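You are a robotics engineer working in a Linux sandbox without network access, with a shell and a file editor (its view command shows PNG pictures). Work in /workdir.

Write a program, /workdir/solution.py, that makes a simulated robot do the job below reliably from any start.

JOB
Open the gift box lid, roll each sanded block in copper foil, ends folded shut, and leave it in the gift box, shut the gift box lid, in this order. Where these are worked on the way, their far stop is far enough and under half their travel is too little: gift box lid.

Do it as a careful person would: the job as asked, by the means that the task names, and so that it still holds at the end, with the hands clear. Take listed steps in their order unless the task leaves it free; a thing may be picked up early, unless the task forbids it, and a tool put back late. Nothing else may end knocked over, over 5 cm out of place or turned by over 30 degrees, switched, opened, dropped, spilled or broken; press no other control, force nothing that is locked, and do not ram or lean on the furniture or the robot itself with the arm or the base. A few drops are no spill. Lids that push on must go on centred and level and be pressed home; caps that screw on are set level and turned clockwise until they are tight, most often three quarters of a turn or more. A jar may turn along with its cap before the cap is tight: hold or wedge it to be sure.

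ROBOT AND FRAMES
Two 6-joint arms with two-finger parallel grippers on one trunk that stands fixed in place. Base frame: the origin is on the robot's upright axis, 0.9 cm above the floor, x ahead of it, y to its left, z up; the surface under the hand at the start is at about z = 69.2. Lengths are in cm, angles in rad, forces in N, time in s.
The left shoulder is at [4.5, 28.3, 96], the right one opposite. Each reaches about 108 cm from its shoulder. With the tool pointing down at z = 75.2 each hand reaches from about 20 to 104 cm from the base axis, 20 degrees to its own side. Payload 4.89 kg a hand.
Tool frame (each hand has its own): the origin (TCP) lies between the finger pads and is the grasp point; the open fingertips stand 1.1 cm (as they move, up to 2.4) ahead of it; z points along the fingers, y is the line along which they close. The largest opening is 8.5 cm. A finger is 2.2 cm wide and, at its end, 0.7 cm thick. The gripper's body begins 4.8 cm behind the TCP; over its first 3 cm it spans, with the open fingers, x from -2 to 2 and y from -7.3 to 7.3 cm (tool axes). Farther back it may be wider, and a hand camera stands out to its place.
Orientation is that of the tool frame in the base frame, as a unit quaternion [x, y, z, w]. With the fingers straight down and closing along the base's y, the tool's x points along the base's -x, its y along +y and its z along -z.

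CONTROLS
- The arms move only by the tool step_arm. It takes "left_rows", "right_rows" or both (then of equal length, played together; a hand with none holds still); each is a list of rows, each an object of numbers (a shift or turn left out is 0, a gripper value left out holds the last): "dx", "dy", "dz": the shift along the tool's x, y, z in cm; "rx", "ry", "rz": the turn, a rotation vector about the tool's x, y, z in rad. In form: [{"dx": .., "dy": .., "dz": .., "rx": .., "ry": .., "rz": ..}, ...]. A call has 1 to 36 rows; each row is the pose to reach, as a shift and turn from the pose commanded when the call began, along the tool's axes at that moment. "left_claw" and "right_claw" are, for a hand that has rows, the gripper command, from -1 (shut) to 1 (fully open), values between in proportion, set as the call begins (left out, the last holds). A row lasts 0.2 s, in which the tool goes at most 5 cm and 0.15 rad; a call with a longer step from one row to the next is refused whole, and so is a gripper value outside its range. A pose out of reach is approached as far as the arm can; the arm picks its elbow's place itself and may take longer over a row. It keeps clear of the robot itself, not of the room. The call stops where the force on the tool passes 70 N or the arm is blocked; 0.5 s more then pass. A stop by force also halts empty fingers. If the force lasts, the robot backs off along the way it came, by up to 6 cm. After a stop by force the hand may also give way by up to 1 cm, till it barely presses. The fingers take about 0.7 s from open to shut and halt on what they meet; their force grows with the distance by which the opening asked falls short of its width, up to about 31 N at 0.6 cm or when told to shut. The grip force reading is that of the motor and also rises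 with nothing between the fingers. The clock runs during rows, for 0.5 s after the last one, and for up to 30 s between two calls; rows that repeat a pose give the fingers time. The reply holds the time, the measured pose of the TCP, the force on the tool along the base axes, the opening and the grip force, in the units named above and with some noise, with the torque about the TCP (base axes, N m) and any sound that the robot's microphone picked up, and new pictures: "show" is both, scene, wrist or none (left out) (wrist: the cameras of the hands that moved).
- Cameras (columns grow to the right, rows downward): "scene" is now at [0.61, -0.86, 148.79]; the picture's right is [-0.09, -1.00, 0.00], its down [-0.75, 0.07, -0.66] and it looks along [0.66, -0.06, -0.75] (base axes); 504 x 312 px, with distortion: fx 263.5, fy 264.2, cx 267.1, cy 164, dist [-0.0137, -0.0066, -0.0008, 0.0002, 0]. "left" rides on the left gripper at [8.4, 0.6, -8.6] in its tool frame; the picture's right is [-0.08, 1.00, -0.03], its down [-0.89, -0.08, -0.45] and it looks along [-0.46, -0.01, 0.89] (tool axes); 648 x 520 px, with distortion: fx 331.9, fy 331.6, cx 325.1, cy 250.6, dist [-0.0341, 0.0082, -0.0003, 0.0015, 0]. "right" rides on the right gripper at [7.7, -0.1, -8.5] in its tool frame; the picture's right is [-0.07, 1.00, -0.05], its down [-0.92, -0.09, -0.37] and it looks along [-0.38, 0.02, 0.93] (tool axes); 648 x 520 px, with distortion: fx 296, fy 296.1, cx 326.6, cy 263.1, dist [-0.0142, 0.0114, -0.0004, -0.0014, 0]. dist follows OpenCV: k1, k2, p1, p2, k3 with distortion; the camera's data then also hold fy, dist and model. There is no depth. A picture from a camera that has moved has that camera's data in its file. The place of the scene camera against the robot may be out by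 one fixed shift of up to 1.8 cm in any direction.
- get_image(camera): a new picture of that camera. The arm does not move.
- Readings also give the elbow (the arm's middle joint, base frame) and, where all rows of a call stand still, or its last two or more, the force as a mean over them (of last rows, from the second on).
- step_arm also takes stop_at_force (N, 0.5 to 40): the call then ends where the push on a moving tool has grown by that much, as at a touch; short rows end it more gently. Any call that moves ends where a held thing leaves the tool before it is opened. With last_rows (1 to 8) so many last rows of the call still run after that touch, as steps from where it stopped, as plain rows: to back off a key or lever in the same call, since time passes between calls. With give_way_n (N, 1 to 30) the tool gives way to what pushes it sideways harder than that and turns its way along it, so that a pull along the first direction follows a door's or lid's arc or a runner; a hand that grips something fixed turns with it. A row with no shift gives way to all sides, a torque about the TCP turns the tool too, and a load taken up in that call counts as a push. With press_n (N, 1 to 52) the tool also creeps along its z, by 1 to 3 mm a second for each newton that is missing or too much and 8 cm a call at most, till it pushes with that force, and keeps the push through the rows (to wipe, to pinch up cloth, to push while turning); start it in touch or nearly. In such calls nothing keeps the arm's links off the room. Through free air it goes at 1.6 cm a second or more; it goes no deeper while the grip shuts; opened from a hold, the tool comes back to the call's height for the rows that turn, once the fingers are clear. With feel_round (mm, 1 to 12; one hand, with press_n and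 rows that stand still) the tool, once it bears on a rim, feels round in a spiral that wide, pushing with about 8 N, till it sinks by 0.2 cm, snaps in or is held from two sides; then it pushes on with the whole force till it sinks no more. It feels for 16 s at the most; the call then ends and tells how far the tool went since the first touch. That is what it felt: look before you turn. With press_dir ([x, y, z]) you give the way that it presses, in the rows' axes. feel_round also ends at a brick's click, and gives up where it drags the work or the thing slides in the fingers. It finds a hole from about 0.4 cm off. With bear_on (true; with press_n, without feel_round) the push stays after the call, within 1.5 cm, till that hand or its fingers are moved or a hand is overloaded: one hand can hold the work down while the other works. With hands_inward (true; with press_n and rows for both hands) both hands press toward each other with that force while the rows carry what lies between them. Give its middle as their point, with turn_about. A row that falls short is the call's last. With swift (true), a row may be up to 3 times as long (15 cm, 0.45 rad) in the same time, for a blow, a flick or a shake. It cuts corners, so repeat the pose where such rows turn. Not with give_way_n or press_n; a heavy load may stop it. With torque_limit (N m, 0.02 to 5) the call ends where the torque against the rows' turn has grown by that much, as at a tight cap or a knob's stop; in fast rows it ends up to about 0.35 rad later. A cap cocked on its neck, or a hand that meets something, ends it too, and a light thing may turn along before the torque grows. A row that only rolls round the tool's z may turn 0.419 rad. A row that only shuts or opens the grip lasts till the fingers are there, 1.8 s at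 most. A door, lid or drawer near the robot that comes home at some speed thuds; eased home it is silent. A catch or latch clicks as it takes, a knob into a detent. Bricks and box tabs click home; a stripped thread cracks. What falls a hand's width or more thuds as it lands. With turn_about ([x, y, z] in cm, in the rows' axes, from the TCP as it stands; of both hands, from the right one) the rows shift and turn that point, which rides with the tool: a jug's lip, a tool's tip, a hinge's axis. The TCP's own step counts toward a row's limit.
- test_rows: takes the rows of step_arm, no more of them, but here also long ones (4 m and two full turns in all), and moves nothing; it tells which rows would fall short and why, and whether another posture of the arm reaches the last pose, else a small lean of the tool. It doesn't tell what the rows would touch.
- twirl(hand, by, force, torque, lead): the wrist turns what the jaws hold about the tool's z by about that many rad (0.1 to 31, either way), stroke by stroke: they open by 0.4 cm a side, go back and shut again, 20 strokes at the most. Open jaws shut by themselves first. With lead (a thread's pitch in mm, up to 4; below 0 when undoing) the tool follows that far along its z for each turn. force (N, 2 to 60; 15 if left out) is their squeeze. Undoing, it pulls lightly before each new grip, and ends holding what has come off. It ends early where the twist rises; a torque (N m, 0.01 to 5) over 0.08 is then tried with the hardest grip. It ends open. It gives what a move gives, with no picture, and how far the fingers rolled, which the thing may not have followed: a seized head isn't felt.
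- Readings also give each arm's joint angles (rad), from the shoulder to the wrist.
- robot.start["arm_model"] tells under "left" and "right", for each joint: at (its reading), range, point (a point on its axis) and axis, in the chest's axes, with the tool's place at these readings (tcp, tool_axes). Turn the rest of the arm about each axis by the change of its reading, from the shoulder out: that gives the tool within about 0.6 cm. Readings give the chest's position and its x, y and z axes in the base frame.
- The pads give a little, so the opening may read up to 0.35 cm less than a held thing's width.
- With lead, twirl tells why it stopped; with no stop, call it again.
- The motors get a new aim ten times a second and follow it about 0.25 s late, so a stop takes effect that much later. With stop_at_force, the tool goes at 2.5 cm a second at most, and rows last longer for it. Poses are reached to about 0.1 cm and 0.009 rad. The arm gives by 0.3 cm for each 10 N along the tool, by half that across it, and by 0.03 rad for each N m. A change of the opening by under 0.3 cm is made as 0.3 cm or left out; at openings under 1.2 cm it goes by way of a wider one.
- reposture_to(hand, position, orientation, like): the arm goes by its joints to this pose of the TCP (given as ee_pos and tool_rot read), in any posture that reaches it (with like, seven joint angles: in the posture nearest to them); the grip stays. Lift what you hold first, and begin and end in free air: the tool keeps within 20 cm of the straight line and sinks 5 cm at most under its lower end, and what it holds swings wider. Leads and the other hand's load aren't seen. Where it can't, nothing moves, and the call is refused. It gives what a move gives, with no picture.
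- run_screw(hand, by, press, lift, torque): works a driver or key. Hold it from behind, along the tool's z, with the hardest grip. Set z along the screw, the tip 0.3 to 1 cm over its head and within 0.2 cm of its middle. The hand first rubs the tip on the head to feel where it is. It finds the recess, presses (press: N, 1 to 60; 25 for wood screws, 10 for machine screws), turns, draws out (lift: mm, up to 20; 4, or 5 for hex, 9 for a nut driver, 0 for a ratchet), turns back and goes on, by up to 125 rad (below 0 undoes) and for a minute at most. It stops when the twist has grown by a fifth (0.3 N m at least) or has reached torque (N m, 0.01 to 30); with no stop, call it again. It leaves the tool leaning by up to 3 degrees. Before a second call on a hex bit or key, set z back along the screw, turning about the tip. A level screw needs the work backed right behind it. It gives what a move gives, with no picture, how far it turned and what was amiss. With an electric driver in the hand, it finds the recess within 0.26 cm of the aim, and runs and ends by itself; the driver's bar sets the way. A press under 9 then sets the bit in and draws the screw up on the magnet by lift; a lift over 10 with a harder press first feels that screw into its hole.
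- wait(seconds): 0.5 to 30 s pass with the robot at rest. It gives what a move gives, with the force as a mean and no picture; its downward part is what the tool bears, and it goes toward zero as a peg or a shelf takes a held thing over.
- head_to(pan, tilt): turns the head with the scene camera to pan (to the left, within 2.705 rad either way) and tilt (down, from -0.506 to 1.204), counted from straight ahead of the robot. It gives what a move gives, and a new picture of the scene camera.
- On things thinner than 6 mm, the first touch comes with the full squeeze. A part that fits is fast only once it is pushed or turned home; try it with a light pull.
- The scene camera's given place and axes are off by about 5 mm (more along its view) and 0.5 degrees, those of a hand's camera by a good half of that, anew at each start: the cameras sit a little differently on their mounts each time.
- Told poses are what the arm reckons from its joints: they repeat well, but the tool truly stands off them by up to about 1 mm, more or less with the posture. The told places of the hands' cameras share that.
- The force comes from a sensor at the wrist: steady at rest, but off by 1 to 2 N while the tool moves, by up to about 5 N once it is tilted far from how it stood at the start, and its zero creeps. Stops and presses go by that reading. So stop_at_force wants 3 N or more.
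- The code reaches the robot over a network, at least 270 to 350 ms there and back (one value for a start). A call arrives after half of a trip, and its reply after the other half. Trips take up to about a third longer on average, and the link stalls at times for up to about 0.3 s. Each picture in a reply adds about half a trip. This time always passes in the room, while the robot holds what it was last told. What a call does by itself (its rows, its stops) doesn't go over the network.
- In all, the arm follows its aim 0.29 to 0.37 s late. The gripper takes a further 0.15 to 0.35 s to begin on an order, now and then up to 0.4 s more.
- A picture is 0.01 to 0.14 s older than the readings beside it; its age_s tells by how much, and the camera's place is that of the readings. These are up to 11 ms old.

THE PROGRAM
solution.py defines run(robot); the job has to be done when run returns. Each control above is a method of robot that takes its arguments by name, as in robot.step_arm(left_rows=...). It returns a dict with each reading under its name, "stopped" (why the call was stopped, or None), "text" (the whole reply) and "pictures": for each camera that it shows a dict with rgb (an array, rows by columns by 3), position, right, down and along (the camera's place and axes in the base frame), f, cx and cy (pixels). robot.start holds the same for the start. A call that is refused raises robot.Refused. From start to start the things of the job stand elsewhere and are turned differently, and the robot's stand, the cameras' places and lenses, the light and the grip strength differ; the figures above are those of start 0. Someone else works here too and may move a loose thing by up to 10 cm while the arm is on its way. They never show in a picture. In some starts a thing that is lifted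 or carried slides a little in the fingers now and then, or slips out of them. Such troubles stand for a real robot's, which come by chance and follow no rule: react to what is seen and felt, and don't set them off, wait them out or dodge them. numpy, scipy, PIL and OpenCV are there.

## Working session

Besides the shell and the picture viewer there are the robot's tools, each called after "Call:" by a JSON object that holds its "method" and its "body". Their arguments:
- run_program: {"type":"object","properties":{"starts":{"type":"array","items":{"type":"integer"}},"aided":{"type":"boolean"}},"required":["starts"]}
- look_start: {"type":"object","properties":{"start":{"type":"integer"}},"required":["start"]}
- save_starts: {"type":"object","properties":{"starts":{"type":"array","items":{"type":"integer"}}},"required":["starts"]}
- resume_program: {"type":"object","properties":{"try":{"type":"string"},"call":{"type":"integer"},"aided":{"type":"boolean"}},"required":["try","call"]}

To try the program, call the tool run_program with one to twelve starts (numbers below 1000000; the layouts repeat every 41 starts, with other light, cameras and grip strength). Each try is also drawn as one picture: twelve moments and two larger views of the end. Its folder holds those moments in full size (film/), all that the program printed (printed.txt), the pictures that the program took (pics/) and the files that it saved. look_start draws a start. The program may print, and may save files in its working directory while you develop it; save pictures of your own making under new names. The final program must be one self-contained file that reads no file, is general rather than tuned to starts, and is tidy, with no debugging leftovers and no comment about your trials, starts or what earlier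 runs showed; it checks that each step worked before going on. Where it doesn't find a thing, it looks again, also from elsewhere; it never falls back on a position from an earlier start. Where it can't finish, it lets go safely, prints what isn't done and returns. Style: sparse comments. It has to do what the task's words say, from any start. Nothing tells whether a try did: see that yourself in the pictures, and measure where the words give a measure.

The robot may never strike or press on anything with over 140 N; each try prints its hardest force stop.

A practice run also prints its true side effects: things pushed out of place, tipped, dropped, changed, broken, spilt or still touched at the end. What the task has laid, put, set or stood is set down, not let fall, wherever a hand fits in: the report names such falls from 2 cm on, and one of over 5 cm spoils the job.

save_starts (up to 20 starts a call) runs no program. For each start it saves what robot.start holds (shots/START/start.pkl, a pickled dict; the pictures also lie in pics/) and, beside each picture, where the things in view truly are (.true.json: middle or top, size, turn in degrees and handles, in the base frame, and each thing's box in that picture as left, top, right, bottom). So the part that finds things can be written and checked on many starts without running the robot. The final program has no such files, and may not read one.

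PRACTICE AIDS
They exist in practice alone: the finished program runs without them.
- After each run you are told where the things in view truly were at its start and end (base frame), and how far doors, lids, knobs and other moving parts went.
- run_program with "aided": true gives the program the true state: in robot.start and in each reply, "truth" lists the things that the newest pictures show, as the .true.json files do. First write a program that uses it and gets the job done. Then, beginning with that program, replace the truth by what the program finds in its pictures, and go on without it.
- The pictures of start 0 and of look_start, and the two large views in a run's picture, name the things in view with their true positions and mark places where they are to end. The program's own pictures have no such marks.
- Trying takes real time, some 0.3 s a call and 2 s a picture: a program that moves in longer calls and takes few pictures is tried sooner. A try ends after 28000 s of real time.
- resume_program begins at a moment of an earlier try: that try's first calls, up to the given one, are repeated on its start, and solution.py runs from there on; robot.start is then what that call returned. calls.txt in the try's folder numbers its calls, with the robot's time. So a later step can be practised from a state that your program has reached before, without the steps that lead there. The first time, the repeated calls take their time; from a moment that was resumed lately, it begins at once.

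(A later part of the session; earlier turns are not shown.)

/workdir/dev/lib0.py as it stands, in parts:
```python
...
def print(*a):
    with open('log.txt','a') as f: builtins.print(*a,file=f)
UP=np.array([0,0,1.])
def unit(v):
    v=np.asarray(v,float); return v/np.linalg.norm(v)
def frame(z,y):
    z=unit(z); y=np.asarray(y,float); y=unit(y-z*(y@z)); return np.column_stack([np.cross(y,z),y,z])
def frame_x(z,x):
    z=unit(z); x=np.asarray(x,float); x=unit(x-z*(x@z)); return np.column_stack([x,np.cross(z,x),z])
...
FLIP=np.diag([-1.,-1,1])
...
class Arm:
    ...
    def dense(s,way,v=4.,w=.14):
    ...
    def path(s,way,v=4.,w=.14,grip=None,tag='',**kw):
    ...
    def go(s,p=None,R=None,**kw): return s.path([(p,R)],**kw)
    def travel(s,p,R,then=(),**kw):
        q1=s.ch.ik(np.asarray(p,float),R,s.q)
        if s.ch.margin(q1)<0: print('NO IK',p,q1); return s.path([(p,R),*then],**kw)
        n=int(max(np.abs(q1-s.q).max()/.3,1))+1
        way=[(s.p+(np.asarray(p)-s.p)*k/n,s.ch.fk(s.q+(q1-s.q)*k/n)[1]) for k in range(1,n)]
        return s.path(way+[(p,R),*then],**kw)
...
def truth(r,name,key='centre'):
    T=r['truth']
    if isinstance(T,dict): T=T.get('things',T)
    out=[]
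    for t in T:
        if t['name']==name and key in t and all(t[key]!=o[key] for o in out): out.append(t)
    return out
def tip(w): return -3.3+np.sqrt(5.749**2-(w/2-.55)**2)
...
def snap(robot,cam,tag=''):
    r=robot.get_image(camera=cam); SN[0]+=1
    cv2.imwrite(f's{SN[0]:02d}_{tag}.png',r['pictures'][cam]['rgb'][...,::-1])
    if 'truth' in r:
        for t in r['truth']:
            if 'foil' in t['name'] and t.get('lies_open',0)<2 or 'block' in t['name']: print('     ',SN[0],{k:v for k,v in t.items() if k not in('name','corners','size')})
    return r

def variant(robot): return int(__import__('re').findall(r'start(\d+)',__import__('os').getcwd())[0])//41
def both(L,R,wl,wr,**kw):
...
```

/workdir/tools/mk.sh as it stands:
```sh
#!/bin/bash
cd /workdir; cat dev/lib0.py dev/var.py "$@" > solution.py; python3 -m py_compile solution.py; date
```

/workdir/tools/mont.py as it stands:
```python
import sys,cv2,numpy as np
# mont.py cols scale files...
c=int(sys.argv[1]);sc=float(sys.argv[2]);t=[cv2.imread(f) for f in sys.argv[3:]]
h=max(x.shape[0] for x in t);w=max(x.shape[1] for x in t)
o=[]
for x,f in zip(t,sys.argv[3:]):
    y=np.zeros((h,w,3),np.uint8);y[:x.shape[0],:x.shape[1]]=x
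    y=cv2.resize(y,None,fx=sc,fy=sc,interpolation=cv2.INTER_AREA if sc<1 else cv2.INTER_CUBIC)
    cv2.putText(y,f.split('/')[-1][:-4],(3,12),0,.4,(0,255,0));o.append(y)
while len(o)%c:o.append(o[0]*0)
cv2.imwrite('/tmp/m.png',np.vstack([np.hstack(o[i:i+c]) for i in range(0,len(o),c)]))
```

Call:
{"method": "run_program", "body": {"starts": [20,61,102], "aided": true}}

```text
start 20: the program ran to its end; ended at 43 s after 22 calls; force stops 0; side effects: none; picture: runs/018_start20/film.png
truly, at the start (base frame, cm): gift box lid middle [71.9, 6.6, 75.3], turned to -0.0 degrees (shut 0.0, open 175.0); gift box top [72.0, 6.6, 70.2], turned -83.0 degrees; copper foil sheet middle [49.5, 20.6, 70.0], its own corners [[40.7, 29.8, 70.2], [41.3, 10.8, 70.2], [58.2, 11.4, 70.2], [57.6, 30.4, 70.2]], 100% lying open; copper foil sheet middle [50.3, -2.4, 70.0], its own corners [[41.5, 6.9, 70.2], [42.1, -12.1, 70.2], [59.1, -11.6, 70.2], [58.4, 7.4, 70.2]], 100% lying open; sanded block middle [55.8, 35.5, 70.8], turned -14.0 degrees; sanded block middle [65.9, -14.5, 70.8], turned 0.0 degrees
truly, at the end (base frame, cm): gift box lid middle [71.4, 6.3, 75.3], turned to -0.0 degrees (shut 0.0, open 175.0); gift box top [71.5, 6.3, 70.2], turned -80.0 degrees; copper foil sheet middle [49.5, 20.6, 70.0], its own corners [[40.7, 29.8, 70.2], [41.3, 10.8, 70.2], [58.2, 11.4, 70.2], [57.6, 30.4, 70.2]], 100% lying open; copper foil sheet middle [50.3, -2.4, 70.0], its own corners [[41.5, 6.9, 70.2], [42.1, -12.1, 70.2], [59.1, -11.6, 70.2], [58.4, 7.4, 70.2]], 100% lying open; sanded block middle [55.8, 35.5, 70.8], turned -14.0 degrees; gift box middle [71.3, 6.3, 72.3], turned -80.0 degrees
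truly, parts that move: gift box lid turns from 0 (shut) to 175 (open) degrees: -0 at the start, -0 to 0.1 on the way, -0 at the end

start 61: the program ran to its end; ended at 42 s after 22 calls; force stops 0; side effects: none; picture: runs/018_start61/film.png
truly, at the start (base frame, cm): gift box lid middle [71.9, 6.6, 75.3], turned to -0.0 degrees (shut 0.0, open 175.0); gift box top [72.0, 6.6, 70.2], turned -83.0 degrees; copper foil sheet middle [49.5, 20.6, 70.0], its own corners [[40.7, 29.8, 70.2], [41.3, 10.8, 70.2], [58.2, 11.4, 70.2], [57.6, 30.4, 70.2]], 100% lying open; copper foil sheet middle [50.3, -2.4, 70.0], its own corners [[41.5, 6.9, 70.2], [42.1, -12.1, 70.2], [59.1, -11.6, 70.2], [58.4, 7.4, 70.2]], 100% lying open; sanded block middle [55.8, 35.5, 70.8], turned -14.0 degrees; sanded block middle [65.9, -14.5, 70.8], turned 0.0 degrees; gift box middle [71.8, 6.6, 72.3], turned -83.0 degrees
truly, at the end (base frame, cm): gift box lid middle [71.5, 6.4, 75.3], turned to -0.0 degrees (shut 0.0, open 175.0); gift box top [71.6, 6.4, 70.2], turned -81.0 degrees; copper foil sheet middle [49.5, 20.6, 70.0], its own corners [[40.7, 29.8, 70.2], [41.3, 10.8, 70.2], [58.2, 11.4, 70.2], [57.6, 30.4, 70.2]], 100% lying open; copper foil sheet middle [50.3, -2.4, 70.0], its own corners [[41.5, 6.9, 70.2], [42.1, -12.1, 70.2], [59.1, -11.6, 70.2], [58.4, 7.4, 70.2]], 100% lying open; sanded block middle [55.8, 35.5, 70.8], turned -14.0 degrees; gift box middle [71.4, 6.3, 72.3], turned -81.0 degrees
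truly, parts that move: gift box lid turns from 0 (shut) to 175 (open) degrees: -0 at the start, -0 to 0.1 on the way, -0 at the end

start 102: the program ran to its end; ended at 39 s after 22 calls; force stops 0; side effects: none; picture: runs/018_start102/film.png
truly, at the start (base frame, cm): gift box lid middle [71.9, 6.6, 75.3], turned to -0.0 degrees (shut 0.0, open 175.0); gift box top [72.0, 6.6, 70.2], turned -83.0 degrees; copper foil sheet middle [49.5, 20.6, 70.0], its own corners [[40.7, 29.8, 70.2], [41.3, 10.8, 70.2], [58.2, 11.4, 70.2], [57.6, 30.4, 70.2]], 100% lying open; copper foil sheet middle [50.3, -2.4, 70.0], its own corners [[41.5, 6.9, 70.2], [42.1, -12.1, 70.2], [59.1, -11.6, 70.2], [58.4, 7.4, 70.2]], 100% lying open; sanded block middle [55.8, 35.5, 70.8], turned -14.0 degrees; sanded block middle [65.9, -14.5, 70.8], turned 0.0 degrees
truly, at the end (base frame, cm): gift box lid middle [69.9, 6.3, 75.3], turned to -0.0 degrees (shut 0.0, open 175.0); gift box top [70.0, 6.3, 70.2], turned -82.0 degrees; copper foil sheet middle [49.5, 20.6, 70.0], its own corners [[40.7, 29.8, 70.2], [41.3, 10.8, 70.2], [58.2, 11.4, 70.2], [57.6, 30.4, 70.2]], 100% lying open; copper foil sheet middle [50.3, -2.4, 70.0], its own corners [[41.5, 6.9, 70.2], [42.1, -12.1, 70.2], [59.1, -11.6, 70.2], [58.4, 7.4, 70.2]], 100% lying open; gift box middle [69.8, 6.3, 72.3], turned -82.0 degrees
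truly, parts that move: gift box lid turns from 0 (shut) to 175 (open) degrees: -0 at the start, -0 to 0.2 on the way, -0 at the end
```

```bash
cd /workdir && for s in 20 61 102; do echo == $s; grep LIFT runs/018_start$s/log.txt | cut -c6-190; done
```

```text
== 20
0.0 75.0 [78.7, 7.5, 74.6] [-0.13, 0.99, 0.0] A [13.9   8.09  5.06] [0. 0. 0.] B [13.74 -1.04  3.94] [0. 0. 0.] []
0.0 75.0 [78.8, 7.3, 74.6] [-0.12, 0.99, 0.0] A [13.73  7.98  5.05] [ 5.7  0.5 -0.6] B [13.59 -1.14  3.92] [8.3 0.3 0.9] []
-0.0 75.0 [78.8, 7.3, 74.6] [-0.12, 0.99, 0.0] A [13.7   7.98  5.05] [11.4  0.2  0.5] B [13.6  -1.15  3.91] [14.2  0.   1.8] []
-0.0 75.0 [78.8, 7.2, 74.6] [-0.12, 0.99, 0.0] A [13.7   7.95  5.04] [15.1  1.2  0.6] B [13.62 -1.18  3.91] [19.1  0.8  3.5] []
-0.0 75.0 [78.8, 7.1, 74.6] [-0.11, 0.99, 0.0] A [13.7   7.92  5.05] [19.2  0.5  1.2] B [13.65 -1.21  3.92] [24.1  0.1  4.1] []
-0.0 75.0 [78.8, 7.1, 74.6] [-0.11, 0.99, 0.0] A [13.71  7.9   5.05] [24.   1.3  2.2] B [13.67 -1.22  3.91] [29.1  1.   4.9] []
0.0 75.0 [78.8, 7.1, 74.6] [-0.11, 0.99, 0.0] A [13.7  7.8  5.1] [24.5  2.6 -6.4] B [13.65 -1.3   3.76] [28.1 -0.2 12.3] []
0.0 75.0 [78.8, 7.1, 74.6] [-0.11, 0.99, 0.0] A [13.69  7.64  5.21] [25.2  0.8 -5.9] B [13.61 -1.4   3.47] [26.5 -2.2  9.9] []
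0.1 75.0 [78.7, 7.1, 74.6] [-0.12, 0.99, 0.0] A [13.6   7.56  5.36] [22.7  1.  -7.1] B [13.61 -1.42  3.34] [27.8 -3.2 11.6] []
0.1 75.0 [78.7, 7.1, 74.6] [-0.12, 0.99, 0.0] A [13.6   7.55  5.45] [ 23.7   2.8 -11. ] B [13.58 -1.34  3.09] [25.9 -3.4 12.1] []
0.1 75.0 [78.7, 7.1, 74.6] [-0.11, 0.99, 0.0] A [13.62  7.52  5.61] [21.4  2.1 -9.6] B [13.59 -1.25  2.83] [27.1 -4.   9.6] []
-0.0 75.0 [78.5, 7.5, 74.6] [-0.19, 0.98, 0.0] A [13.06  7.09  6.1 ] [-2.6  0.1 -0.2] B [13.8  -1.49  2.88] [ 3.8 -0.2  2.1] ['stopped in row 2 (left hand): the held thing left the tool
-0.0 75.0 [79.2, 7.6, 75.2] [-0.19, 0.98, 0.0] A [12.88  7.17  6.33] [-1.6 -2.5 -1.8] B [12.98 -1.3   2.74] [29.4 -5.7  6.6] []
-0.0 75.0 [79.2, 7.7, 75.2] [-0.19, 0.98, 0.0] A [12.81  7.08  6.53] [-1.7 -3.2 -2. ] B [12.93 -1.27  2.66] [29.1 -7.2  7.7] []
-0.0 75.0 [79.2, 7.7, 75.3] [-0.18, 0.98, 0.0] A [12.77  6.97  6.63] [-0.9 -4.1 -1.9] B [12.88 -1.24  2.49] [27.4 -8.1  6.8] []
-0.0 76.0 [78.6, 7.5, 74.6] [-0.18, 0.98, 0.0] A [13.57  7.7   7.01] [-2.6 -1.2 -0.8] B [13.86 -0.94  3.86] [ 8.3 -0.8 -0.8] []
-0.0 75.0 [78.3, 7.5, 74.6] [-0.17, 0.99, 0.0] A [16.4   7.85  7.06] [-2.7 -0.1 -0.2] B [16.54 -0.8   3.92] [-0.1 -0.3  0.7] []
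== 61
-0.0 75.0 [78.7, 7.5, 74.6] [-0.13, 0.99, 0.0] A [14.42  5.68  4.15] [0. 0. 0.] B [13.8  -3.49  3.74] [0. 0. 0.] []
-0.0 75.0 [78.8, 7.4, 74.6] [-0.13, 0.99, 0.0] A [14.29  5.6   4.15] [ 5.5  0.5 -0.1] B [13.68 -3.57  3.74] [9.3 0.1 1.9] []
-0.0 75.0 [78.8, 7.4, 74.7] [-0.13, 0.99, 0.0] A [14.23  5.58  4.14] [ 9.8 -0.1  0.7] B [13.65 -3.59  3.74] [13.1 -0.4  2.7] []
-0.0 75.0 [78.8, 7.3, 74.8] [-0.13, 0.99, 0.0] A [14.23  5.57  4.14] [14.3  0.6  1.4] B [13.67 -3.6   3.73] [18.2  0.3  3.3] []
-0.0 75.0 [78.9, 7.2, 74.7] [-0.12, 0.99, 0.0] A [14.18  5.52  4.14] [17.2  0.9  1.6] B [13.66 -3.66  3.72] [24.3  0.3  5.1] []
-0.0 75.0 [78.8, 7.2, 74.7] [-0.12, 0.99, 0.0] A [14.21  5.49  4.13] [21.6  1.7  2.3] B [13.71 -3.69  3.72] [29.1  1.1  6. ] []
0.0 75.0 [78.8, 7.1, 74.7] [-0.12, 0.99, 0.0] A [14.15  5.42  4.17] [23.1  2.2 -6.2] B [13.64 -3.74  3.56] [28.1  0.8 12.2] []
0.0 75.0 [78.8, 7.1, 74.7] [-0.12, 0.99, 0.0] A [14.17  5.4   4.23] [24.3  1.3 -8.6] B [13.6  -3.72  3.18] [26.3 -0.9 10.1] []
0.1 75.1 [78.9, 7.1, 74.7] [-0.11, 0.99, 0.01] A [14.15  5.41  4.38] [ 25.7   2.4 -11.1] B [13.58 -3.67  3.  ] [24.8 -1.2 12.3] []
0.1 75.1 [78.9, 7.0, 74.7] [-0.11, 0.99, 0.01] A [14.16  5.34  4.47] [ 26.2   3.5 -10.6] B [13.56 -3.69  2.78] [24.7 -0.8 12.8] []
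0.1 75.2 [78.9, 7.0, 74.7] [-0.11, 0.99, 0.01] A [14.11  5.33  4.67] [ 27.7   3.4 -11. ] B [13.54 -3.61  2.59] [23.2 -1.7 11.9] []
0.0 75.0 [78.6, 7.3, 74.6] [-0.12, 0.99, 0.0] A [14.02  5.06  4.87] [20.1 -0.2 -4.7] B [13.65 -3.77  2.29] [29.1 -3.4  5.2] []
0.0 75.0 [78.6, 7.3, 74.6] [-0.12, 0.99, 0.0] A [14.02  4.98  5.12] [19.  -0.3 -5.5] B [13.63 -3.74  2.2 ] [28.6 -4.5  5.7] []
0.0 75.0 [78.6, 7.3, 74.7] [-0.13, 0.99, 0.0] A [13.96  4.84  5.42] [ 1.5  1.1 -0.4] B [13.75 -3.76  2.17] [-0.   0.5  1.3] ['stopped in row 2 (left hand): the held thing left the tool;
-0.0 75.0 [79.2, 7.5, 75.2] [-0.14, 0.99, 0.0] A [13.23  4.87  5.8 ] [ 2.3 -1.7 -0.8] B [12.96 -3.56  2.14] [23.8 -4.6  4.3] []
-0.0 76.0 [78.7, 7.4, 74.8] [-0.14, 0.99, -0.02] A [13.94  5.58  6.17] [ 0.   0.  -0.3] B [13.83 -3.27  3.64] [ 4.5  0.3 -1.5] []
-0.0 75.0 [78.4, 7.4, 74.6] [-0.15, 0.99, 0.0] A [16.8   5.58  6.32] [ 0.1  0.5 -0. ] B [16.53 -3.27  3.83] [-3.9  0.7 -0.4] []
== 102
-0.0 75.0 [78.8, 7.5, 74.7] [-0.14, 0.99, 0.0] A [14.07  7.97  4.31] [0. 0. 0.] B [13.65 -1.14  3.12] [0. 0. 0.] []
-0.0 75.0 [78.8, 7.5, 74.7] [-0.14, 0.99, 0.0] A [13.84  7.89  4.3 ] [ 4.  -0.5 -0.1] B [13.54 -1.23  3.12] [10.7 -0.8  0.7] []
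-0.0 75.0 [78.8, 7.5, 74.8] [-0.14, 0.99, 0.0] A [13.79  7.87  4.3 ] [ 8.6  0.2 -0.1] B [13.53 -1.25  3.11] [15.6 -0.3  2.3] []
-0.0 75.0 [78.8, 7.4, 74.8] [-0.14, 0.99, 0.0] A [13.77  7.85  4.29] [12.3 -0.3  1.2] B [13.53 -1.27  3.11] [21.  -0.8  3.3] []
-0.0 75.0 [78.8, 7.3, 74.8] [-0.14, 0.99, 0.0] A [13.77  7.82  4.3 ] [14.1  0.6  0.6] B [13.57 -1.3   3.12] [25.7 -0.2  4.7] []
-0.0 75.0 [78.8, 7.2, 74.8] [-0.13, 0.99, 0.0] A [13.75  7.8   4.29] [19.5  0.6  1.5] B [13.6  -1.32  3.11] [32.2 -0.2  6. ] []
0.1 75.0 [78.8, 7.2, 74.7] [-0.13, 0.99, 0.0] A [13.71  7.64  4.31] [20.8  1.4 -9.4] B [13.54 -1.46  3.01] [30.4 -2.3 15.7] []
0.1 75.0 [78.8, 7.2, 74.7] [-0.13, 0.99, 0.0] A [13.74  7.52  4.34] [ 22.2   1.1 -12.8] B [13.53 -1.54  2.71] [28.1 -3.9 14.5] []
0.1 75.1 [78.8, 7.2, 74.7] [-0.13, 0.99, 0.01] A [13.76  7.48  4.51] [ 23.4   2.1 -14.5] B [13.53 -1.51  2.56] [24.8 -4.5 15.9] []
0.2 75.2 [78.8, 7.1, 74.7] [-0.13, 0.99, 0.01] A [13.74  7.49  4.62] [ 24.1   2.4 -15.2] B [13.48 -1.4   2.26] [25.6 -5.8 15.5] []
0.2 75.2 [78.8, 7.1, 74.8] [-0.13, 0.99, 0.02] A [13.72  7.49  4.75] [ 25.2   3.4 -14.8] B [13.47 -1.31  2.06] [22.4 -5.4 14.5] []
0.2 75.3 [78.8, 7.1, 74.8] [-0.13, 0.99, 0.02] A [13.7   7.51  4.84] [ 26.1   4.2 -14.7] B [13.44 -1.18  1.81] [21.9 -5.6 13.8] []
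0.2 75.3 [78.9, 7.0, 74.9] [-0.12, 0.99, 0.02] A [13.68  7.5   4.94] [ 26.8   6.6 -15. ] B [13.38 -1.05  1.55] [20.9 -5.  14.9] []
0.2 75.3 [78.9, 7.0, 74.9] [-0.12, 0.99, 0.03] A [13.68  7.49  5.04] [ 27.5   7.4 -14.6] B [13.36 -0.94  1.37] [21.3 -5.  14.4] []
0.1 75.4 [78.9, 7.0, 74.9] [-0.12, 0.99, 0.03] A [13.68  7.44  5.14] [ 28.1   7.2 -13.3] B [13.36 -0.84  1.14] [18.4 -5.3 13.4] []
-0.0 76.8 [78.1, 7.1, 74.5] [-0.13, 0.99, 0.0] A [14.29  7.83  6.07] [12.  -0.3  2.7] B [14.45 -0.75  2.76] [11.4  3.3 -6.4] []
-0.0 75.0 [76.9, 7.2, 74.6] [-0.14, 0.99, 0.0] A [16.36  7.88  6.43] [ 0.1 -0.5  1. ] B [16.41 -0.76  3.26] [-4.   0.5 -1.6] ['stopped in row 6 (left hand): the held thing left the tool
```

```bash
cd /workdir && cat > dev/e12.py <<'E'
def run(robot):
    V=variant(robot)
    L=Arm(robot,'left');R=Arm(robot,'right')
    def state(r):
        lid=truth(r,'gift box lid')[0]
        pv=np.array(lid['pivot']);ax=unit(lid['axis']);f=np.cross(UP,ax)
        return pv,f,np.cross(f,UP),lid['now']
    pv,f,a,_=state(robot.start);z0=pv[2]-4.67
    if a[1]<0:a=-a
    P=lambda x,z,s=0:pv*[1,1,0]+f*x+a*s+UP*(z0+z)
    xA,zA,xB,zB,lean=[(8.,3.8,12,2.8,.6),(12,3.8,8.5,1.5,.6),(8.,3.8,12,2.8,.75)][V]
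    w=np.hypot(xA-xB,zA-zB)-.7
    def fork(g,d,u=0,v=0):
        A=P(xA,zA+u,g*(9.65-d));B=P(xB,zB+v,g*(9.45-d))
        y=unit(A-B);Q=frame(np.cross(y,np.cross(-UP-a*g*np.tan(lean),y)),y)
        if Q[2,0]<0:Q=Q@FLIP
        return (A+B)/2-Q@[1.1,0,tip(w)],Q
    zero={1:np.zeros(6),-1:np.zeros(6)}
    def wr(H): return np.r_[H.f,np.array(H.r[H.side+'_ft_torque'])*100]
    def rep():
        lid=truth(L.r,'gift box lid')[0];out=[]
        for H,g in((L,1),(R,-1)):
            W=wr(H)-zero[g];Q=H.mR
            c=Q@[1.1,0,tip(w)];y=Q[:,1]*np.sign(Q[:,1]@f*(xA-xB));h=w/2+.35
            t=W[3:]-np.cross(c,W[:3]);d=np.cross(t,y)/h/2
            FA=W[:3]/2+d;FB=W[:3]/2-d;M=np.array([a*g,UP]);o=P(0,0)
            out+=['A',np.round(M@(H.mp+c+y*h-o),2),np.round(M@FA),'B',np.round(M@(H.mp+c-y*h-o),2),np.round(M@FB),'|']
        print('LIFT',lid['now'],lid['handles'][0][2],lid['pivot'][2],*out,[l[:80] for l in L.r['text'].split('\n') if not l.startswith(('left','right','chest','head','time'))])
        return -W[:3]@a
    for H,g in((L,1),(R,-1)): H.travel(*fork(g,-2,8,8),[fork(g,-2),fork(g,-.6)],grip=w,v=3)
    def mv(*k,**kw): both(L,R,L.dense([fork(1,*k)],.15,.03),R.dense([fork(-1,*k)],.15,.03),**kw);return rep()
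    mv(-.6);zero[1]=wr(L);zero[-1]=wr(R)
    d=-.3
    for k in range(10):
        d+=.3
        if mv(d)>45: break
    for k in range(1,8):
        mv(d,.2*k,-.25*k)
    snap(robot,'left','a')
    mv(.3,1.4,-1.4)
    mv(.3,1.4,0)
    mv(-2,1.4,0)
    snap(robot,'left','b')
E
tools/mk.sh dev/e12.py
```

```text
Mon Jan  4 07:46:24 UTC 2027
```

Call:
{"method": "run_program", "body": {"starts": [20,61,102], "aided": true}}

```text
start 20: the program ran to its end; ended at 46 s after 21 calls; force stops 0; side effects: none; picture: runs/019_start20/film.png
truly, at the start (base frame, cm): gift box lid middle [71.9, 6.6, 75.3], turned to -0.0 degrees (shut 0.0, open 175.0); gift box top [72.0, 6.6, 70.2], turned -83.0 degrees; copper foil sheet middle [49.5, 20.6, 70.0], its own corners [[40.7, 29.8, 70.2], [41.3, 10.8, 70.2], [58.2, 11.4, 70.2], [57.6, 30.4, 70.2]], 100% lying open; copper foil sheet middle [50.3, -2.4, 70.0], its own corners [[41.5, 6.9, 70.2], [42.1, -12.1, 70.2], [59.1, -11.6, 70.2], [58.4, 7.4, 70.2]], 100% lying open; sanded block middle [55.8, 35.5, 70.8], turned -14.0 degrees; sanded block middle [65.9, -14.5, 70.8], turned 0.0 degrees
truly, at the end (base frame, cm): gift box lid middle [71.7, 6.5, 75.3], turned to -0.0 degrees (shut 0.0, open 175.0); gift box top [71.8, 6.6, 70.2], turned -83.0 degrees; copper foil sheet middle [49.5, 20.6, 70.0], its own corners [[40.7, 29.8, 70.2], [41.3, 10.8, 70.2], [58.2, 11.4, 70.2], [57.6, 30.4, 70.2]], 100% lying open; copper foil sheet middle [50.3, -2.4, 70.0], its own corners [[41.5, 6.9, 70.2], [42.1, -12.1, 70.2], [59.1, -11.6, 70.2], [58.4, 7.4, 70.2]], 100% lying open; sanded block middle [55.8, 35.5, 70.8], turned -14.0 degrees; sanded block middle [65.9, -14.5, 70.8], turned 0.0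 degrees; gift box middle [71.6, 6.5, 72.3], turned -83.0 degrees
truly, parts that move: gift box lid turns from 0 (shut) to 175 (open) degrees: -0 at the start, -0 to -0 on the way, -0 at the end

start 61: the program ran to its end; ended at 49 s after 21 calls; force stops 0; side effects: roll box is still touched; roll box lid is still touched; picture: runs/019_start61/film.png
truly, at the start (base frame, cm): gift box lid middle [71.9, 6.6, 75.3], turned to -0.0 degrees (shut 0.0, open 175.0); gift box top [72.0, 6.6, 70.2], turned -83.0 degrees; copper foil sheet middle [49.5, 20.6, 70.0], its own corners [[40.7, 29.8, 70.2], [41.3, 10.8, 70.2], [58.2, 11.4, 70.2], [57.6, 30.4, 70.2]], 100% lying open; copper foil sheet middle [50.3, -2.4, 70.0], its own corners [[41.5, 6.9, 70.2], [42.1, -12.1, 70.2], [59.1, -11.6, 70.2], [58.4, 7.4, 70.2]], 100% lying open; sanded block middle [55.8, 35.5, 70.8], turned -14.0 degrees; sanded block middle [65.9, -14.5, 70.8], turned 0.0 degrees; gift box middle [71.8, 6.6, 72.3], turned -83.0 degrees
truly, at the end (base frame, cm): gift box lid middle [72.5, 6.7, 75.4], turned to 0.0 degrees (shut 0.0, open 175.0); gift box top [72.6, 6.6, 70.4], turned -83.0 degrees; copper foil sheet middle [49.5, 20.6, 70.0], its own corners [[40.7, 29.8, 70.2], [41.3, 10.8, 70.2], [58.2, 11.4, 70.2], [57.6, 30.4, 70.2]], 100% lying open; copper foil sheet middle [50.3, -2.4, 70.0], its own corners [[41.5, 6.9, 70.2], [42.1, -12.1, 70.2], [59.1, -11.6, 70.2], [58.4, 7.4, 70.2]], 100% lying open; sanded block middle [55.8, 35.5, 70.8], turned -14.0 degrees; sanded block middle [65.9, -14.5, 70.8], turned 0.0 degrees; gift box middle [72.4, 6.6, 72.4], turned -83.0 degrees
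truly, parts that move: gift box lid turns from 0 (shut) to 175 (open) degrees: -0 at the start, -0 to -0 on the way, 0 at the end

start 102: the program ran to its end; ended at 55 s after 25 calls; force stops 0; side effects: roll box is still touched; roll box lid is still touched; picture: runs/019_start102/film.png
truly, at the start (base frame, cm): gift box lid middle [71.9, 6.6, 75.3], turned to -0.0 degrees (shut 0.0, open 175.0); gift box top [72.0, 6.6, 70.2], turned -83.0 degrees; copper foil sheet middle [49.5, 20.6, 70.0], its own corners [[40.7, 29.8, 70.2], [41.3, 10.8, 70.2], [58.2, 11.4, 70.2], [57.6, 30.4, 70.2]], 100% lying open; copper foil sheet middle [50.3, -2.4, 70.0], its own corners [[41.5, 6.9, 70.2], [42.1, -12.1, 70.2], [59.1, -11.6, 70.2], [58.4, 7.4, 70.2]], 100% lying open; sanded block middle [55.8, 35.5, 70.8], turned -14.0 degrees; sanded block middle [65.9, -14.5, 70.8], turned 0.0 degrees
truly, at the end (base frame, cm): gift box lid middle [71.3, 6.5, 75.6], turned to -0.0 degrees (shut 0.0, open 175.0); gift box top [71.3, 6.4, 70.5], turned -83.0 degrees; copper foil sheet middle [49.5, 20.6, 70.0], its own corners [[40.7, 29.8, 70.2], [41.3, 10.8, 70.2], [58.2, 11.4, 70.2], [57.6, 30.4, 70.2]], 100% lying open; copper foil sheet middle [50.3, -2.4, 70.0], its own corners [[41.5, 6.9, 70.2], [42.1, -12.1, 70.2], [59.1, -11.6, 70.2], [58.4, 7.4, 70.2]], 100% lying open; sanded block middle [55.8, 35.5, 70.8], turned -14.0 degrees; sanded block middle [65.9, -14.5, 70.8], turned 0.0 degrees; gift box middle [71.1, 6.5, 72.6], turned -83.0 degrees
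truly, parts that move: gift box lid turns from 0 (shut) to 175 (open) degrees: -0 at the start, -0 to -0 on the way, -0 at the end
```

```bash
cd /workdir && for s in 20 61 102; do echo == $s; grep LIFT runs/019_start$s/log.txt | cut -c6-200 | tr -s ' '; done
```

```text
== 20
-0.0 75.0 74.6 A [10.26 3.8 ] [-2. -2.] B [10.07 2.8 ] [2. 4.] | A [10.25 3.8 ] [-6. -5.] B [10.06 2.79] [3. 7.] | []
-0.0 75.0 74.6 A [10.06 3.78] [2. 0.] B [9.88 2.78] [10. -1.] | A [10.09 3.8 ] [0. 0.] B [9.91 2.79] [12. -1.] | []
-0.0 75.1 75.8 A [9.95 3.79] [7. 1.] B [9.76 2.78] [10. -1.] | A [10.01 3.85] [5. 1.] B [9.83 2.83] [12. -1.] | []
-0.0 75.2 75.8 A [9.94 3.84] [15. 2.] B [9.72 2.84] [10. -3.] | A [9.99 3.84] [11. 2.] B [9.78 2.83] [14. -2.] | []
-0.0 75.2 75.9 A [9.92 3.8 ] [17. 0.] B [9.68 2.82] [16. -0.] | A [10.01 3.87] [15. 1.] B [9.8 2.85] [18. -1.] | []
-0.0 75.2 75.9 A [9.86 3.76] [21. -1.] B [9.62 2.78] [19. 1.] | A [10.03 3.91] [20. 3.] B [9.8 2.9] [20. -3.] | []
-0.0 75.3 75.9 A [9.84 3.73] [31. -2.] B [9.57 2.77] [16. 1.] | A [10.01 3.95] [31. 4.] B [9.73 2.93] [16. -3.] | []
-0.0 75.1 77.1 A [9.84 4.22] [32. 2.] B [9.58 2.83] [13. 1.] | A [10.06 4.07] [33. -1.] B [9.79 2.66] [14. 1.] | []
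-0.0 75.0 77.6 A [9.81 4.41] [27. -1.] B [9.55 2.64] [17. 6.] | A [10.08 4.39] [32. -1.] B [9.8 2.6] [14. 1.] | []
-0.0 75.6 77.6 A [9.28 4.27] [20. -0.] B [9.05 2.19] [12. -0.] | A [9.32 4.44] [17. -1.] B [9.11 2.34] [15. 3.] | []
-0.0 75.7 78.5 A [8.8 4.29] [13. 0.] B [8.6 1.94] [ 5. -0.] | A [8.83 4.59] [16. -3.] B [8.61 2.23] [1. 6.] | []
-0.0 75.4 79.1 A [8.78 4.55] [14. 0.] B [8.6 1.96] [ 3. -1.] | A [8.82 4.65] [19. -4.] B [8.58 2.06] [-2. 8.] | []
-0.0 75.4 79.3 A [9.05 4.59] [ 9. -1.] B [8.84 1.85] [0. 1.] | A [8.95 5.37] [ 6. -1.] B [8.77 2.6 ] [2. 3.] | ['the right forearm leant on something, up to 75 N', 'hardest press of base, trunk o
-0.0 75.2 78.5 A [9.83 4.59] [ 4. -1.] B [9.58 1.72] [1. 2.] | A [9.67 5.79] [ 4. -3.] B [9.5 2.93] [1. 3.] | ['the right forearm leant on something, up to 79 N', 'hardest press of base, trunk o
-0.0 75.4 78.2 A [9.82 4.79] [ 5. -0.] B [9.68 1.95] [-1. -0.] | A [9.9 6.13] [ 3. -2.] B [9.74 3.23] [0. 3.] | ['the right forearm leant on something, up to 81 N', 'hardest press of base, trunk
-0.0 76.3 75.0 A [9.91 4.88] [5. 0.] B [9.8 2.76] [14. -3.] | A [9.99 5.15] [12. -2.] B [9.78 3.02] [6. 4.] | ['the right forearm leant on something, up to 14 N', 'hardest press of base, trunk o
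-0.0 75.0 74.6 A [11.52 5.02] [4. 2.] B [11.36 2.89] [-4. -3.] | A [11.52 4.98] [ 0. -2.] B [11.33 2.87] [-1. 2.] | ['hardest press of base, trunk or arm so far: 80 N', 'stops so far: 3']
== 61
-0.0 75.0 74.6 A [10.26 3.88] [-7. -6.] B [10.07 1.59] [7. 8.] | A [10.23 3.79] [-1. -1.] B [10.04 1.49] [2. 1.] | []
-0.0 75.0 74.6 A [10.03 3.84] [0. 0.] B [9.86 1.55] [11. -0.] | A [10.02 3.78] [ 1. -0.] B [9.86 1.49] [ 9. -1.] | []
-0.0 75.0 74.6 A [9.96 3.86] [ 2. -0.] B [9.81 1.57] [17. 0.] | A [10.03 3.8 ] [4. 1.] B [9.89 1.5 ] [14. -2.] | []
-0.0 75.1 74.7 A [9.96 3.87] [7. 1.] B [9.81 1.58] [18. -2.] | A [9.99 3.84] [ 5. -1.] B [9.85 1.54] [19. -1.] | []
-0.0 75.0 74.6 A [9.97 3.84] [13. 0.] B [9.83 1.55] [20. -1.] | A [9.99 3.75] [10. 1.] B [9.88 1.45] [21. -2.] | []
-0.0 75.1 74.7 A [9.91 3.84] [19. -0.] B [9.75 1.55] [22. 1.] | A [10.01 3.79] [ 9. -1.] B [9.88 1.48] [30. 1.] | []
-0.0 75.1 74.7 A [9.88 3.86] [22. -0.] B [9.73 1.57] [27. 0.] | A [10.03 3.81] [15. 1.] B [9.91 1.5 ] [32. -1.] | []
-0.0 75.5 74.8 A [9.75 4.06] [24. -5.] B [9.56 1.49] [22. 7.] | A [9.84 3.98] [22. 2.] B [9.68 1.4 ] [23. -3.] | []
-0.0 75.4 74.7 A [9.86 4.21] [32. 2.] B [9.64 1.39] [16. -2.] | A [9.96 4.08] [30. -1.] B [9.77 1.26] [16. 0.] | []
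-0.0 75.4 74.6 A [9.8 4.22] [26. -0.] B [9.61 1.21] [21. -1.] | A [9.83 4.15] [26. 1.] B [9.68 1.13] [20. -3.] | []
-0.0 75.4 74.7 A [9.73 4.3 ] [23. 2.] B [9.57 1.12] [21. -1.] | A [9.75 4.37] [13. -1.] B [9.65 1.19] [30. 4.] | []
-0.0 75.6 74.7 A [9.76 4.43] [21. 0.] B [9.59 1.14] [24. 5.] | A [9.76 4.61] [15. -2.] B [9.69 1.33] [27. 17.] | []
-0.0 75.6 74.8 A [9.77 4.52] [15. -2.] B [9.64 1.12] [31. 7.] | A [9.8 4.82] [-5. 2.] B [9.76 1.42] [49. 14.] | []
-0.0 75.8 74.7 A [9.73 4.86] [12. 0.] B [9.62 1.39] [32. 16.] | A [9.84 4.94] [ 8. -1.] B [9.75 1.48] [34. 18.] | []
-0.0 75.5 74.7 A [9.83 4.63] [ 3. -1.] B [9.7 1.22] [13. 6.] | A [9.9 4.74] [ 0. -2.] B [9.77 1.32] [13. 11.] | []
-0.0 75.5 76.6 A [9.92 4.93] [6. 1.] B [9.76 1.89] [10. -1.] | A [9.85 4.85] [8. 1.] B [9.7 1.81] [ 8. -3.] | []
0.0 75.3 74.7 A [10.15 4.87] [1. 1.] B [9.99 1.84] [ 0. -1.] | A [10.07 4.81] [-0. 1.] B [9.92 1.77] [-0. -2.] | ['stopped in row 7 (left hand): the held thing left the tool; the commanded pos
== 102
-0.0 75.0 74.6 A [10.22 3.8 ] [-1. -2.] B [10.03 2.8 ] [0. 3.] | A [10.25 3.78] [3. 1.] B [10.07 2.77] [-3. -2.] | []
-0.0 75.0 74.7 A [10.05 3.82] [ 1. -0.] B [9.88 2.82] [11. -0.] | A [10.04 3.81] [-0. -2.] B [9.88 2.81] [13. 1.] | []
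-0.0 75.1 75.7 A [9.98 3.77] [6. 0.] B [9.77 2.77] [11. -1.] | A [10.02 3.85] [11. -2.] B [9.81 2.85] [6. 1.] | []
-0.0 75.2 75.7 A [9.93 3.76] [13. 1.] B [9.71 2.76] [11. -1.] | A [9.94 3.92] [16. -1.] B [9.71 2.91] [ 7. -0.] | []
-0.0 75.2 75.6 A [9.91 3.84] [21. 2.] B [9.67 2.84] [12. -3.] | A [9.95 3.84] [15. -2.] B [9.72 2.85] [16. 2.] | []
-0.0 75.5 74.9 A [9.97 3.84] [4. 0.] B [9.68 2.83] [ 2. -1.] | A [9.98 3.76] [ 0. -1.] B [9.76 2.75] [6. 0.] | ['stopped in row 2 (left hand): the held thing left the tool; the commanded pose i']
-0.0 77.1 75.9 A [8.57 4.07] [14. 3.] B [8.3 3.04] [ 3. -1.] | A [8.62 3.77] [ 8. -2.] B [8.38 2.77] [9. 2.] | []
-0.0 77.3 76.1 A [8.37 4.13] [19. 4.] B [8.11 3.09] [ 1. -1.] | A [8.42 3.74] [11. -1.] B [8.19 2.74] [7. 1.] | []
-0.0 77.3 76.1 A [8.31 4.15] [22. 5.] B [8.06 3.12] [ 6. -1.] | A [8.46 3.73] [18. 1.] B [8.2 2.74] [10. -0.] | []
-0.0 77.3 76.1 A [8.3 4.24] [25. 4.] B [8.04 3.21] [9. 0.] | A [8.45 3.74] [21. -0.] B [8.17 2.75] [14. 1.] | []
-0.0 77.4 76.2 A [8.19 4.3 ] [24. 8.] B [7.95 3.25] [18. -3.] | A [8.42 3.68] [25. -6.] B [8.14 2.7 ] [16. 5.] | []
-0.0 76.9 77.0 A [8.14 4.45] [26. 2.] B [7.91 3.02] [15. 3.] | A [8.44 3.79] [25. -3.] B [8.16 2.41] [15. 2.] | []
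-0.0 76.6 77.8 A [7.99 4.55] [24. 2.] B [7.78 2.78] [16. 3.] | A [8.27 3.97] [22. 1.] B [8.02 2.22] [18. -0.] | []
-0.0 76.1 78.4 A [8.04 4.61] [27. 0.] B [7.79 2.54] [12. 5.] | A [8.2 4.23] [18. -3.] B [7.97 2.15] [19. 3.] | []
-0.0 75.9 79.2 A [8. 4.83] [29. -4.] B [7.76 2.48] [8. 9.] | A [8.09 4.59] [17. 0.] B [7.87 2.22] [18. 2.] | []
-0.0 75.9 79.7 A [8.33 4.95] [ 6. -1.] B [8.04 2.47] [3. 1.] | A [8.19 5.25] [ 1. -2.] B [7.98 2.74] [7. 3.] | ['the right forearm leant on something, up to 101 N', 'hardest press of base, trunk 
-0.0 75.7 79.9 A [8.53 4.9 ] [ 6. -0.] B [8.23 2.34] [2. 0.] | A [8.47 6.01] [ 3. -1.] B [8.27 3.38] [3. 0.] | ['the right forearm leant on something, up to 80 N', 'hardest press of base, trunk o
-0.0 75.8 80.1 A [8.59 4.97] [ 6. -1.] B [8.3 2.33] [2. 1.] | A [8.82 6.52] [ 4. -1.] B [8.64 3.8 ] [4. 1.] | ['the right forearm leant on something, up to 80 N', 'hardest press of base, trunk o
-0.0 75.6 79.4 A [9.65 4.74] [ 9. -0.] B [9.46 1.96] [5. 1.] | A [9.18 7.02] [ 7. -1.] B [9. 4.24] [5. 3.] | ['the right forearm leant on something, up to 81 N', 'hardest press of base, trunk o
-0.0 76.1 76.9 A [9.6 5.13] [11. -1.] B [9.42 3.04] [9. 0.] | A [9.71 5.01] [14. -2.] B [9.5 2.87] [5. 2.] | ['the right forearm leant on something, up to 9 N', 'hardest press of base, trunk or
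-0.0 75.7 74.6 A [10.06 5.14] [1. 0.] B [9.89 3.02] [1. 0.] | A [10.03 4.95] [-1. -1.] B [9.87 2.82] [2. 1.] | ['hardest press of base, trunk or arm so far: 97 N', 'stops so far: 4', 'stopped i
```

```bash
cd /workdir && grep -v -e LIFT -e TEXT runs/019_start61/log.txt | cut -c1-130 | head -32; python tools/mont.py 3 0.8 runs/019_start61/s0*.png runs/019_start20/s01*.png
```

```text
[5.6] left  p=[67.89 18.63 73.55] err=[0.06 0.03 0.07] f=[-2.4  0.2  1.1] w=3.48 gf=0.0 stop= 
[10.3] right  p=[71.04 -6.06 73.48] err=[-0.03  0.02  0.  ] f=[-1.2 -1.4 -1.3] w=3.51 gf=0.0 stop= 
[12.3] both left p=[67.85 18.62 73.56] err=[0.02 0.02 0.08] f=[-2.5  0.2  1.4] w=3.48 stop=
[12.3] both right p=[71.04 -6.07 73.47] err=[-0.03  0.01 -0.01] f=[-1.1 -1.7 -0.9] w=3.51 stop=
[14.2] both left p=[68.   18.41 73.54] err=[0.09 0.4  0.06] f=[-3.8 11.4  1.1] w=3.51 stop=
[14.2] both right p=[71.09 -5.86 73.49] err=[ 0.09 -0.37  0.01] f=[  0.  -11.5  -1.7] w=3.51 stop=
[15.8] both left p=[68.03 18.35 73.58] err=[0.08 0.64 0.1 ] f=[-4.8 19.3  1.2] w=3.55 stop=
[15.8] both right p=[71.15 -5.87 73.52] err=[ 0.19 -0.68  0.04] f=[  0.9 -19.7  -2.1] w=3.51 stop=
[17.1] both left p=[68.12 18.36 73.59] err=[0.13 0.95 0.11] f=[-5.3 24.9  0.9] w=3.55 stop=
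[17.1] both right p=[71.2  -5.82 73.57] err=[ 0.28 -0.93  0.09] f=[  1.3 -25.8  -2.1] w=3.55 stop=
[19.2] both left p=[68.15 18.37 73.58] err=[0.12 1.26 0.1 ] f=[-6.3 32.3  1.3] w=3.29 stop=
[19.2] both right p=[71.2  -5.83 73.49] err=[ 0.32 -1.23  0.01] f=[  2.8 -32.5  -2.1] w=3.29 stop=
[20.6] both left p=[68.18 18.3  73.58] err=[0.11 1.48 0.1 ] f=[-8.2 40.8  1.9] w=3.29 stop=
[20.6] both right p=[71.28 -5.83 73.52] err=[ 0.44 -1.53  0.04] f=[  3.9 -40.7  -0.9] w=3.33 stop=
[22.1] both left p=[68.19 18.27 73.61] err=[0.08 1.75 0.13] f=[-9.3 48.6  1.6] w=3.29 stop=
[22.1] both right p=[71.32 -5.84 73.55] err=[ 0.52 -1.84  0.07] f=[  5.1 -48.8  -1.5] w=3.33 stop=
[25.1] both left p=[68.28 18.17 73.53] err=[0.15 1.61 0.19] f=[-8.9 46.   3.4] w=3.55 stop=
[25.1] both right p=[71.27 -5.67 73.46] err=[ 0.44 -1.64  0.12] f=[  5.3 -45.6  -1.9] w=5.14 stop=
[27.4] both left p=[68.3  18.31 73.42] err=[0.17 1.72 0.21] f=[-8.4 47.2  1.3] w=3.48 stop=
[27.4] both right p=[71.25 -5.82 73.31] err=[ 0.41 -1.76  0.1 ] f=[  3.7 -47.6  -1.6] w=3.77 stop=
[30.3] both left p=[68.29 18.29 73.25] err=[0.18 1.67 0.17] f=[-8.5 47.4  0.6] w=3.81 stop=
[30.3] both right p=[71.29 -5.74 73.18] err=[ 0.46 -1.65  0.1 ] f=[  3.5 -47.3  -2. ] w=3.89 stop=
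[34.5] both left p=[68.2  18.26 73.15] err=[0.12 1.62 0.18] f=[-8.6 44.2  1.6] w=3.63 stop=
[34.5] both right p=[71.35 -5.71 73.24] err=[ 0.55 -1.58  0.27] f=[  3.5 -44.3   2.1] w=3.92 stop=
[37.0] both left p=[68.22 18.31 73.15] err=[0.19 1.65 0.29] f=[-9.6 45.2  6.4] w=3.4 stop=
[37.0] both right p=[71.38 -5.76 73.37] err=[ 0.61 -1.6   0.51] f=[  4.4 -43.7  13.8] w=3.89 stop=
[39.0] both left p=[68.2  18.37 73.12] err=[0.22 1.69 0.36] f=[-8.8 45.4  7.2] w=2.89 stop=
[39.0] both right p=[71.26 -5.85 73.46] err=[ 0.54 -1.66  0.7 ] f=[ -3.1 -46.8  14.4] w=3.59 stop=
[40.3] both left p=[68.31 18.37 73.38] err=[0.38 1.68 0.7 ] f=[-6.6 43.9 17.6] w=3.33 stop=
[40.3] both right p=[71.42 -5.86 73.48] err=[ 0.75 -1.65  0.8 ] f=[  4.4 -43.5  16.5] w=3.33 stop=
      1 {'centre': [49.5, 20.6, 70.0], 'top_z': 70.2, 'own_corners': [[40.7, 29.8, 70.2], [41.3, 10.8, 70.2], [58.2, 11.4, 70.2], 
      1 {'centre': [50.3, -2.4, 70.0], 'top_z': 70.2, 'own_corners': [[41.5, 6.9, 70.2], [42.1, -12.1, 70.2], [59.1, -11.6, 70.2],
```

View /tmp/m.png

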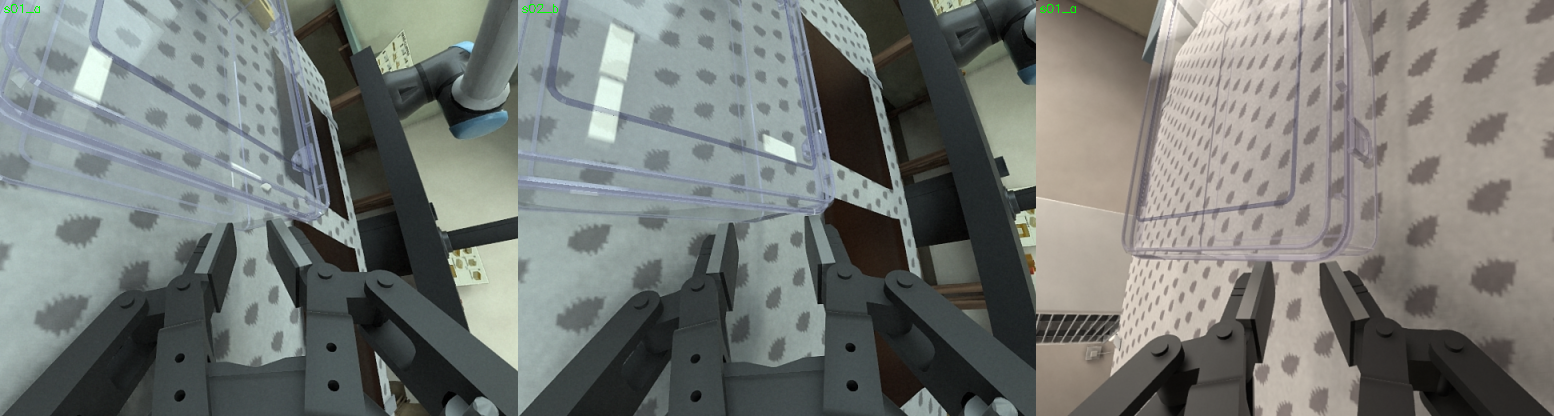

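```bash
cd /workdir
cat > dev/e13.py <<'E'
def run(robot):
    V=variant(robot)
    L=Arm(robot,'left');R=Arm(robot,'right')
    def state(r):
        lid=truth(r,'gift box lid')[0]
        pv=np.array(lid['pivot']);ax=unit(lid['axis']);f=np.cross(UP,ax)
        return pv,f,np.cross(f,UP),lid['now']
    pv,f,a,_=state(robot.start);z0=pv[2]-4.67
    if a[1]<0:a=-a
    P=lambda x,z,s=0:pv*[1,1,0]+f*x+a*s+UP*(z0+z)
    def fin(p,n,lean=.5):
        Q=frame_x(-UP-n*np.tan(lean),UP);return p-Q@[1.1,0,tip(0)],Q
    def at(H): return H.mp+H.mR@[1.1,0,tip(0)]-P(0,0)
    zs=[5.9,5.7,5.5,5.3,5.1,4.9,4.75,4.6,4.45,4.3,4.15,4,3.8,3.6,3.3,3,2.7,2.4,2.]
    if V==0:
        for H,g in((L,1),(R,-1)): H.travel(*fin(P(7,14,g*12),a*g),[fin(P(7,5.9,g*11),a*g)],grip=0,v=3)
        for z in zs:
            both(L,R,*[H.dense([fin(P(7,z,g*10.3),a*g),fin(P(7,z,g*(9.6 if z<5.6 else 9.3)),a*g)],.3) for H,g in((L,1),(R,-1))])
            print('PRO',z,np.round([at(L)[2],at(R)[2],(at(L)-at(R))@a/2,L.f@a,L.f[2]],2),truth(L.r,'gift box lid')[0]['centre'])
    else:
        s=[0,0,5.7,-3][V]
        R.travel(P(-3,14,s*.6),frame_x(-UP,f),[(P(-3,4,s*.6),None)]);R.go(P(-.9,4,s*.6),v=.5)
        L.travel(*fin(P(16,14,s),f),[fin(P(15,5.9,s),f)],grip=0,v=3)
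        for z in zs:
            L.path([fin(P(14.6,z,s),f),fin(P(13.3 if z<5.6 else 13,z,s),f)],v=.4)
            print('PRO',z,np.round([at(L)[2],at(L)@f,(R.mp-P(0,0))@f+1.1,at(L)@f-(R.mp-P(0,0))@f-1.1,L.f@f,L.f[2]],2),truth(L.r,'gift box lid')[0]['pivot'],pv)
E
tools/mk.sh dev/e13.py
```

```text
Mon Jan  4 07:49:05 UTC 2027
```

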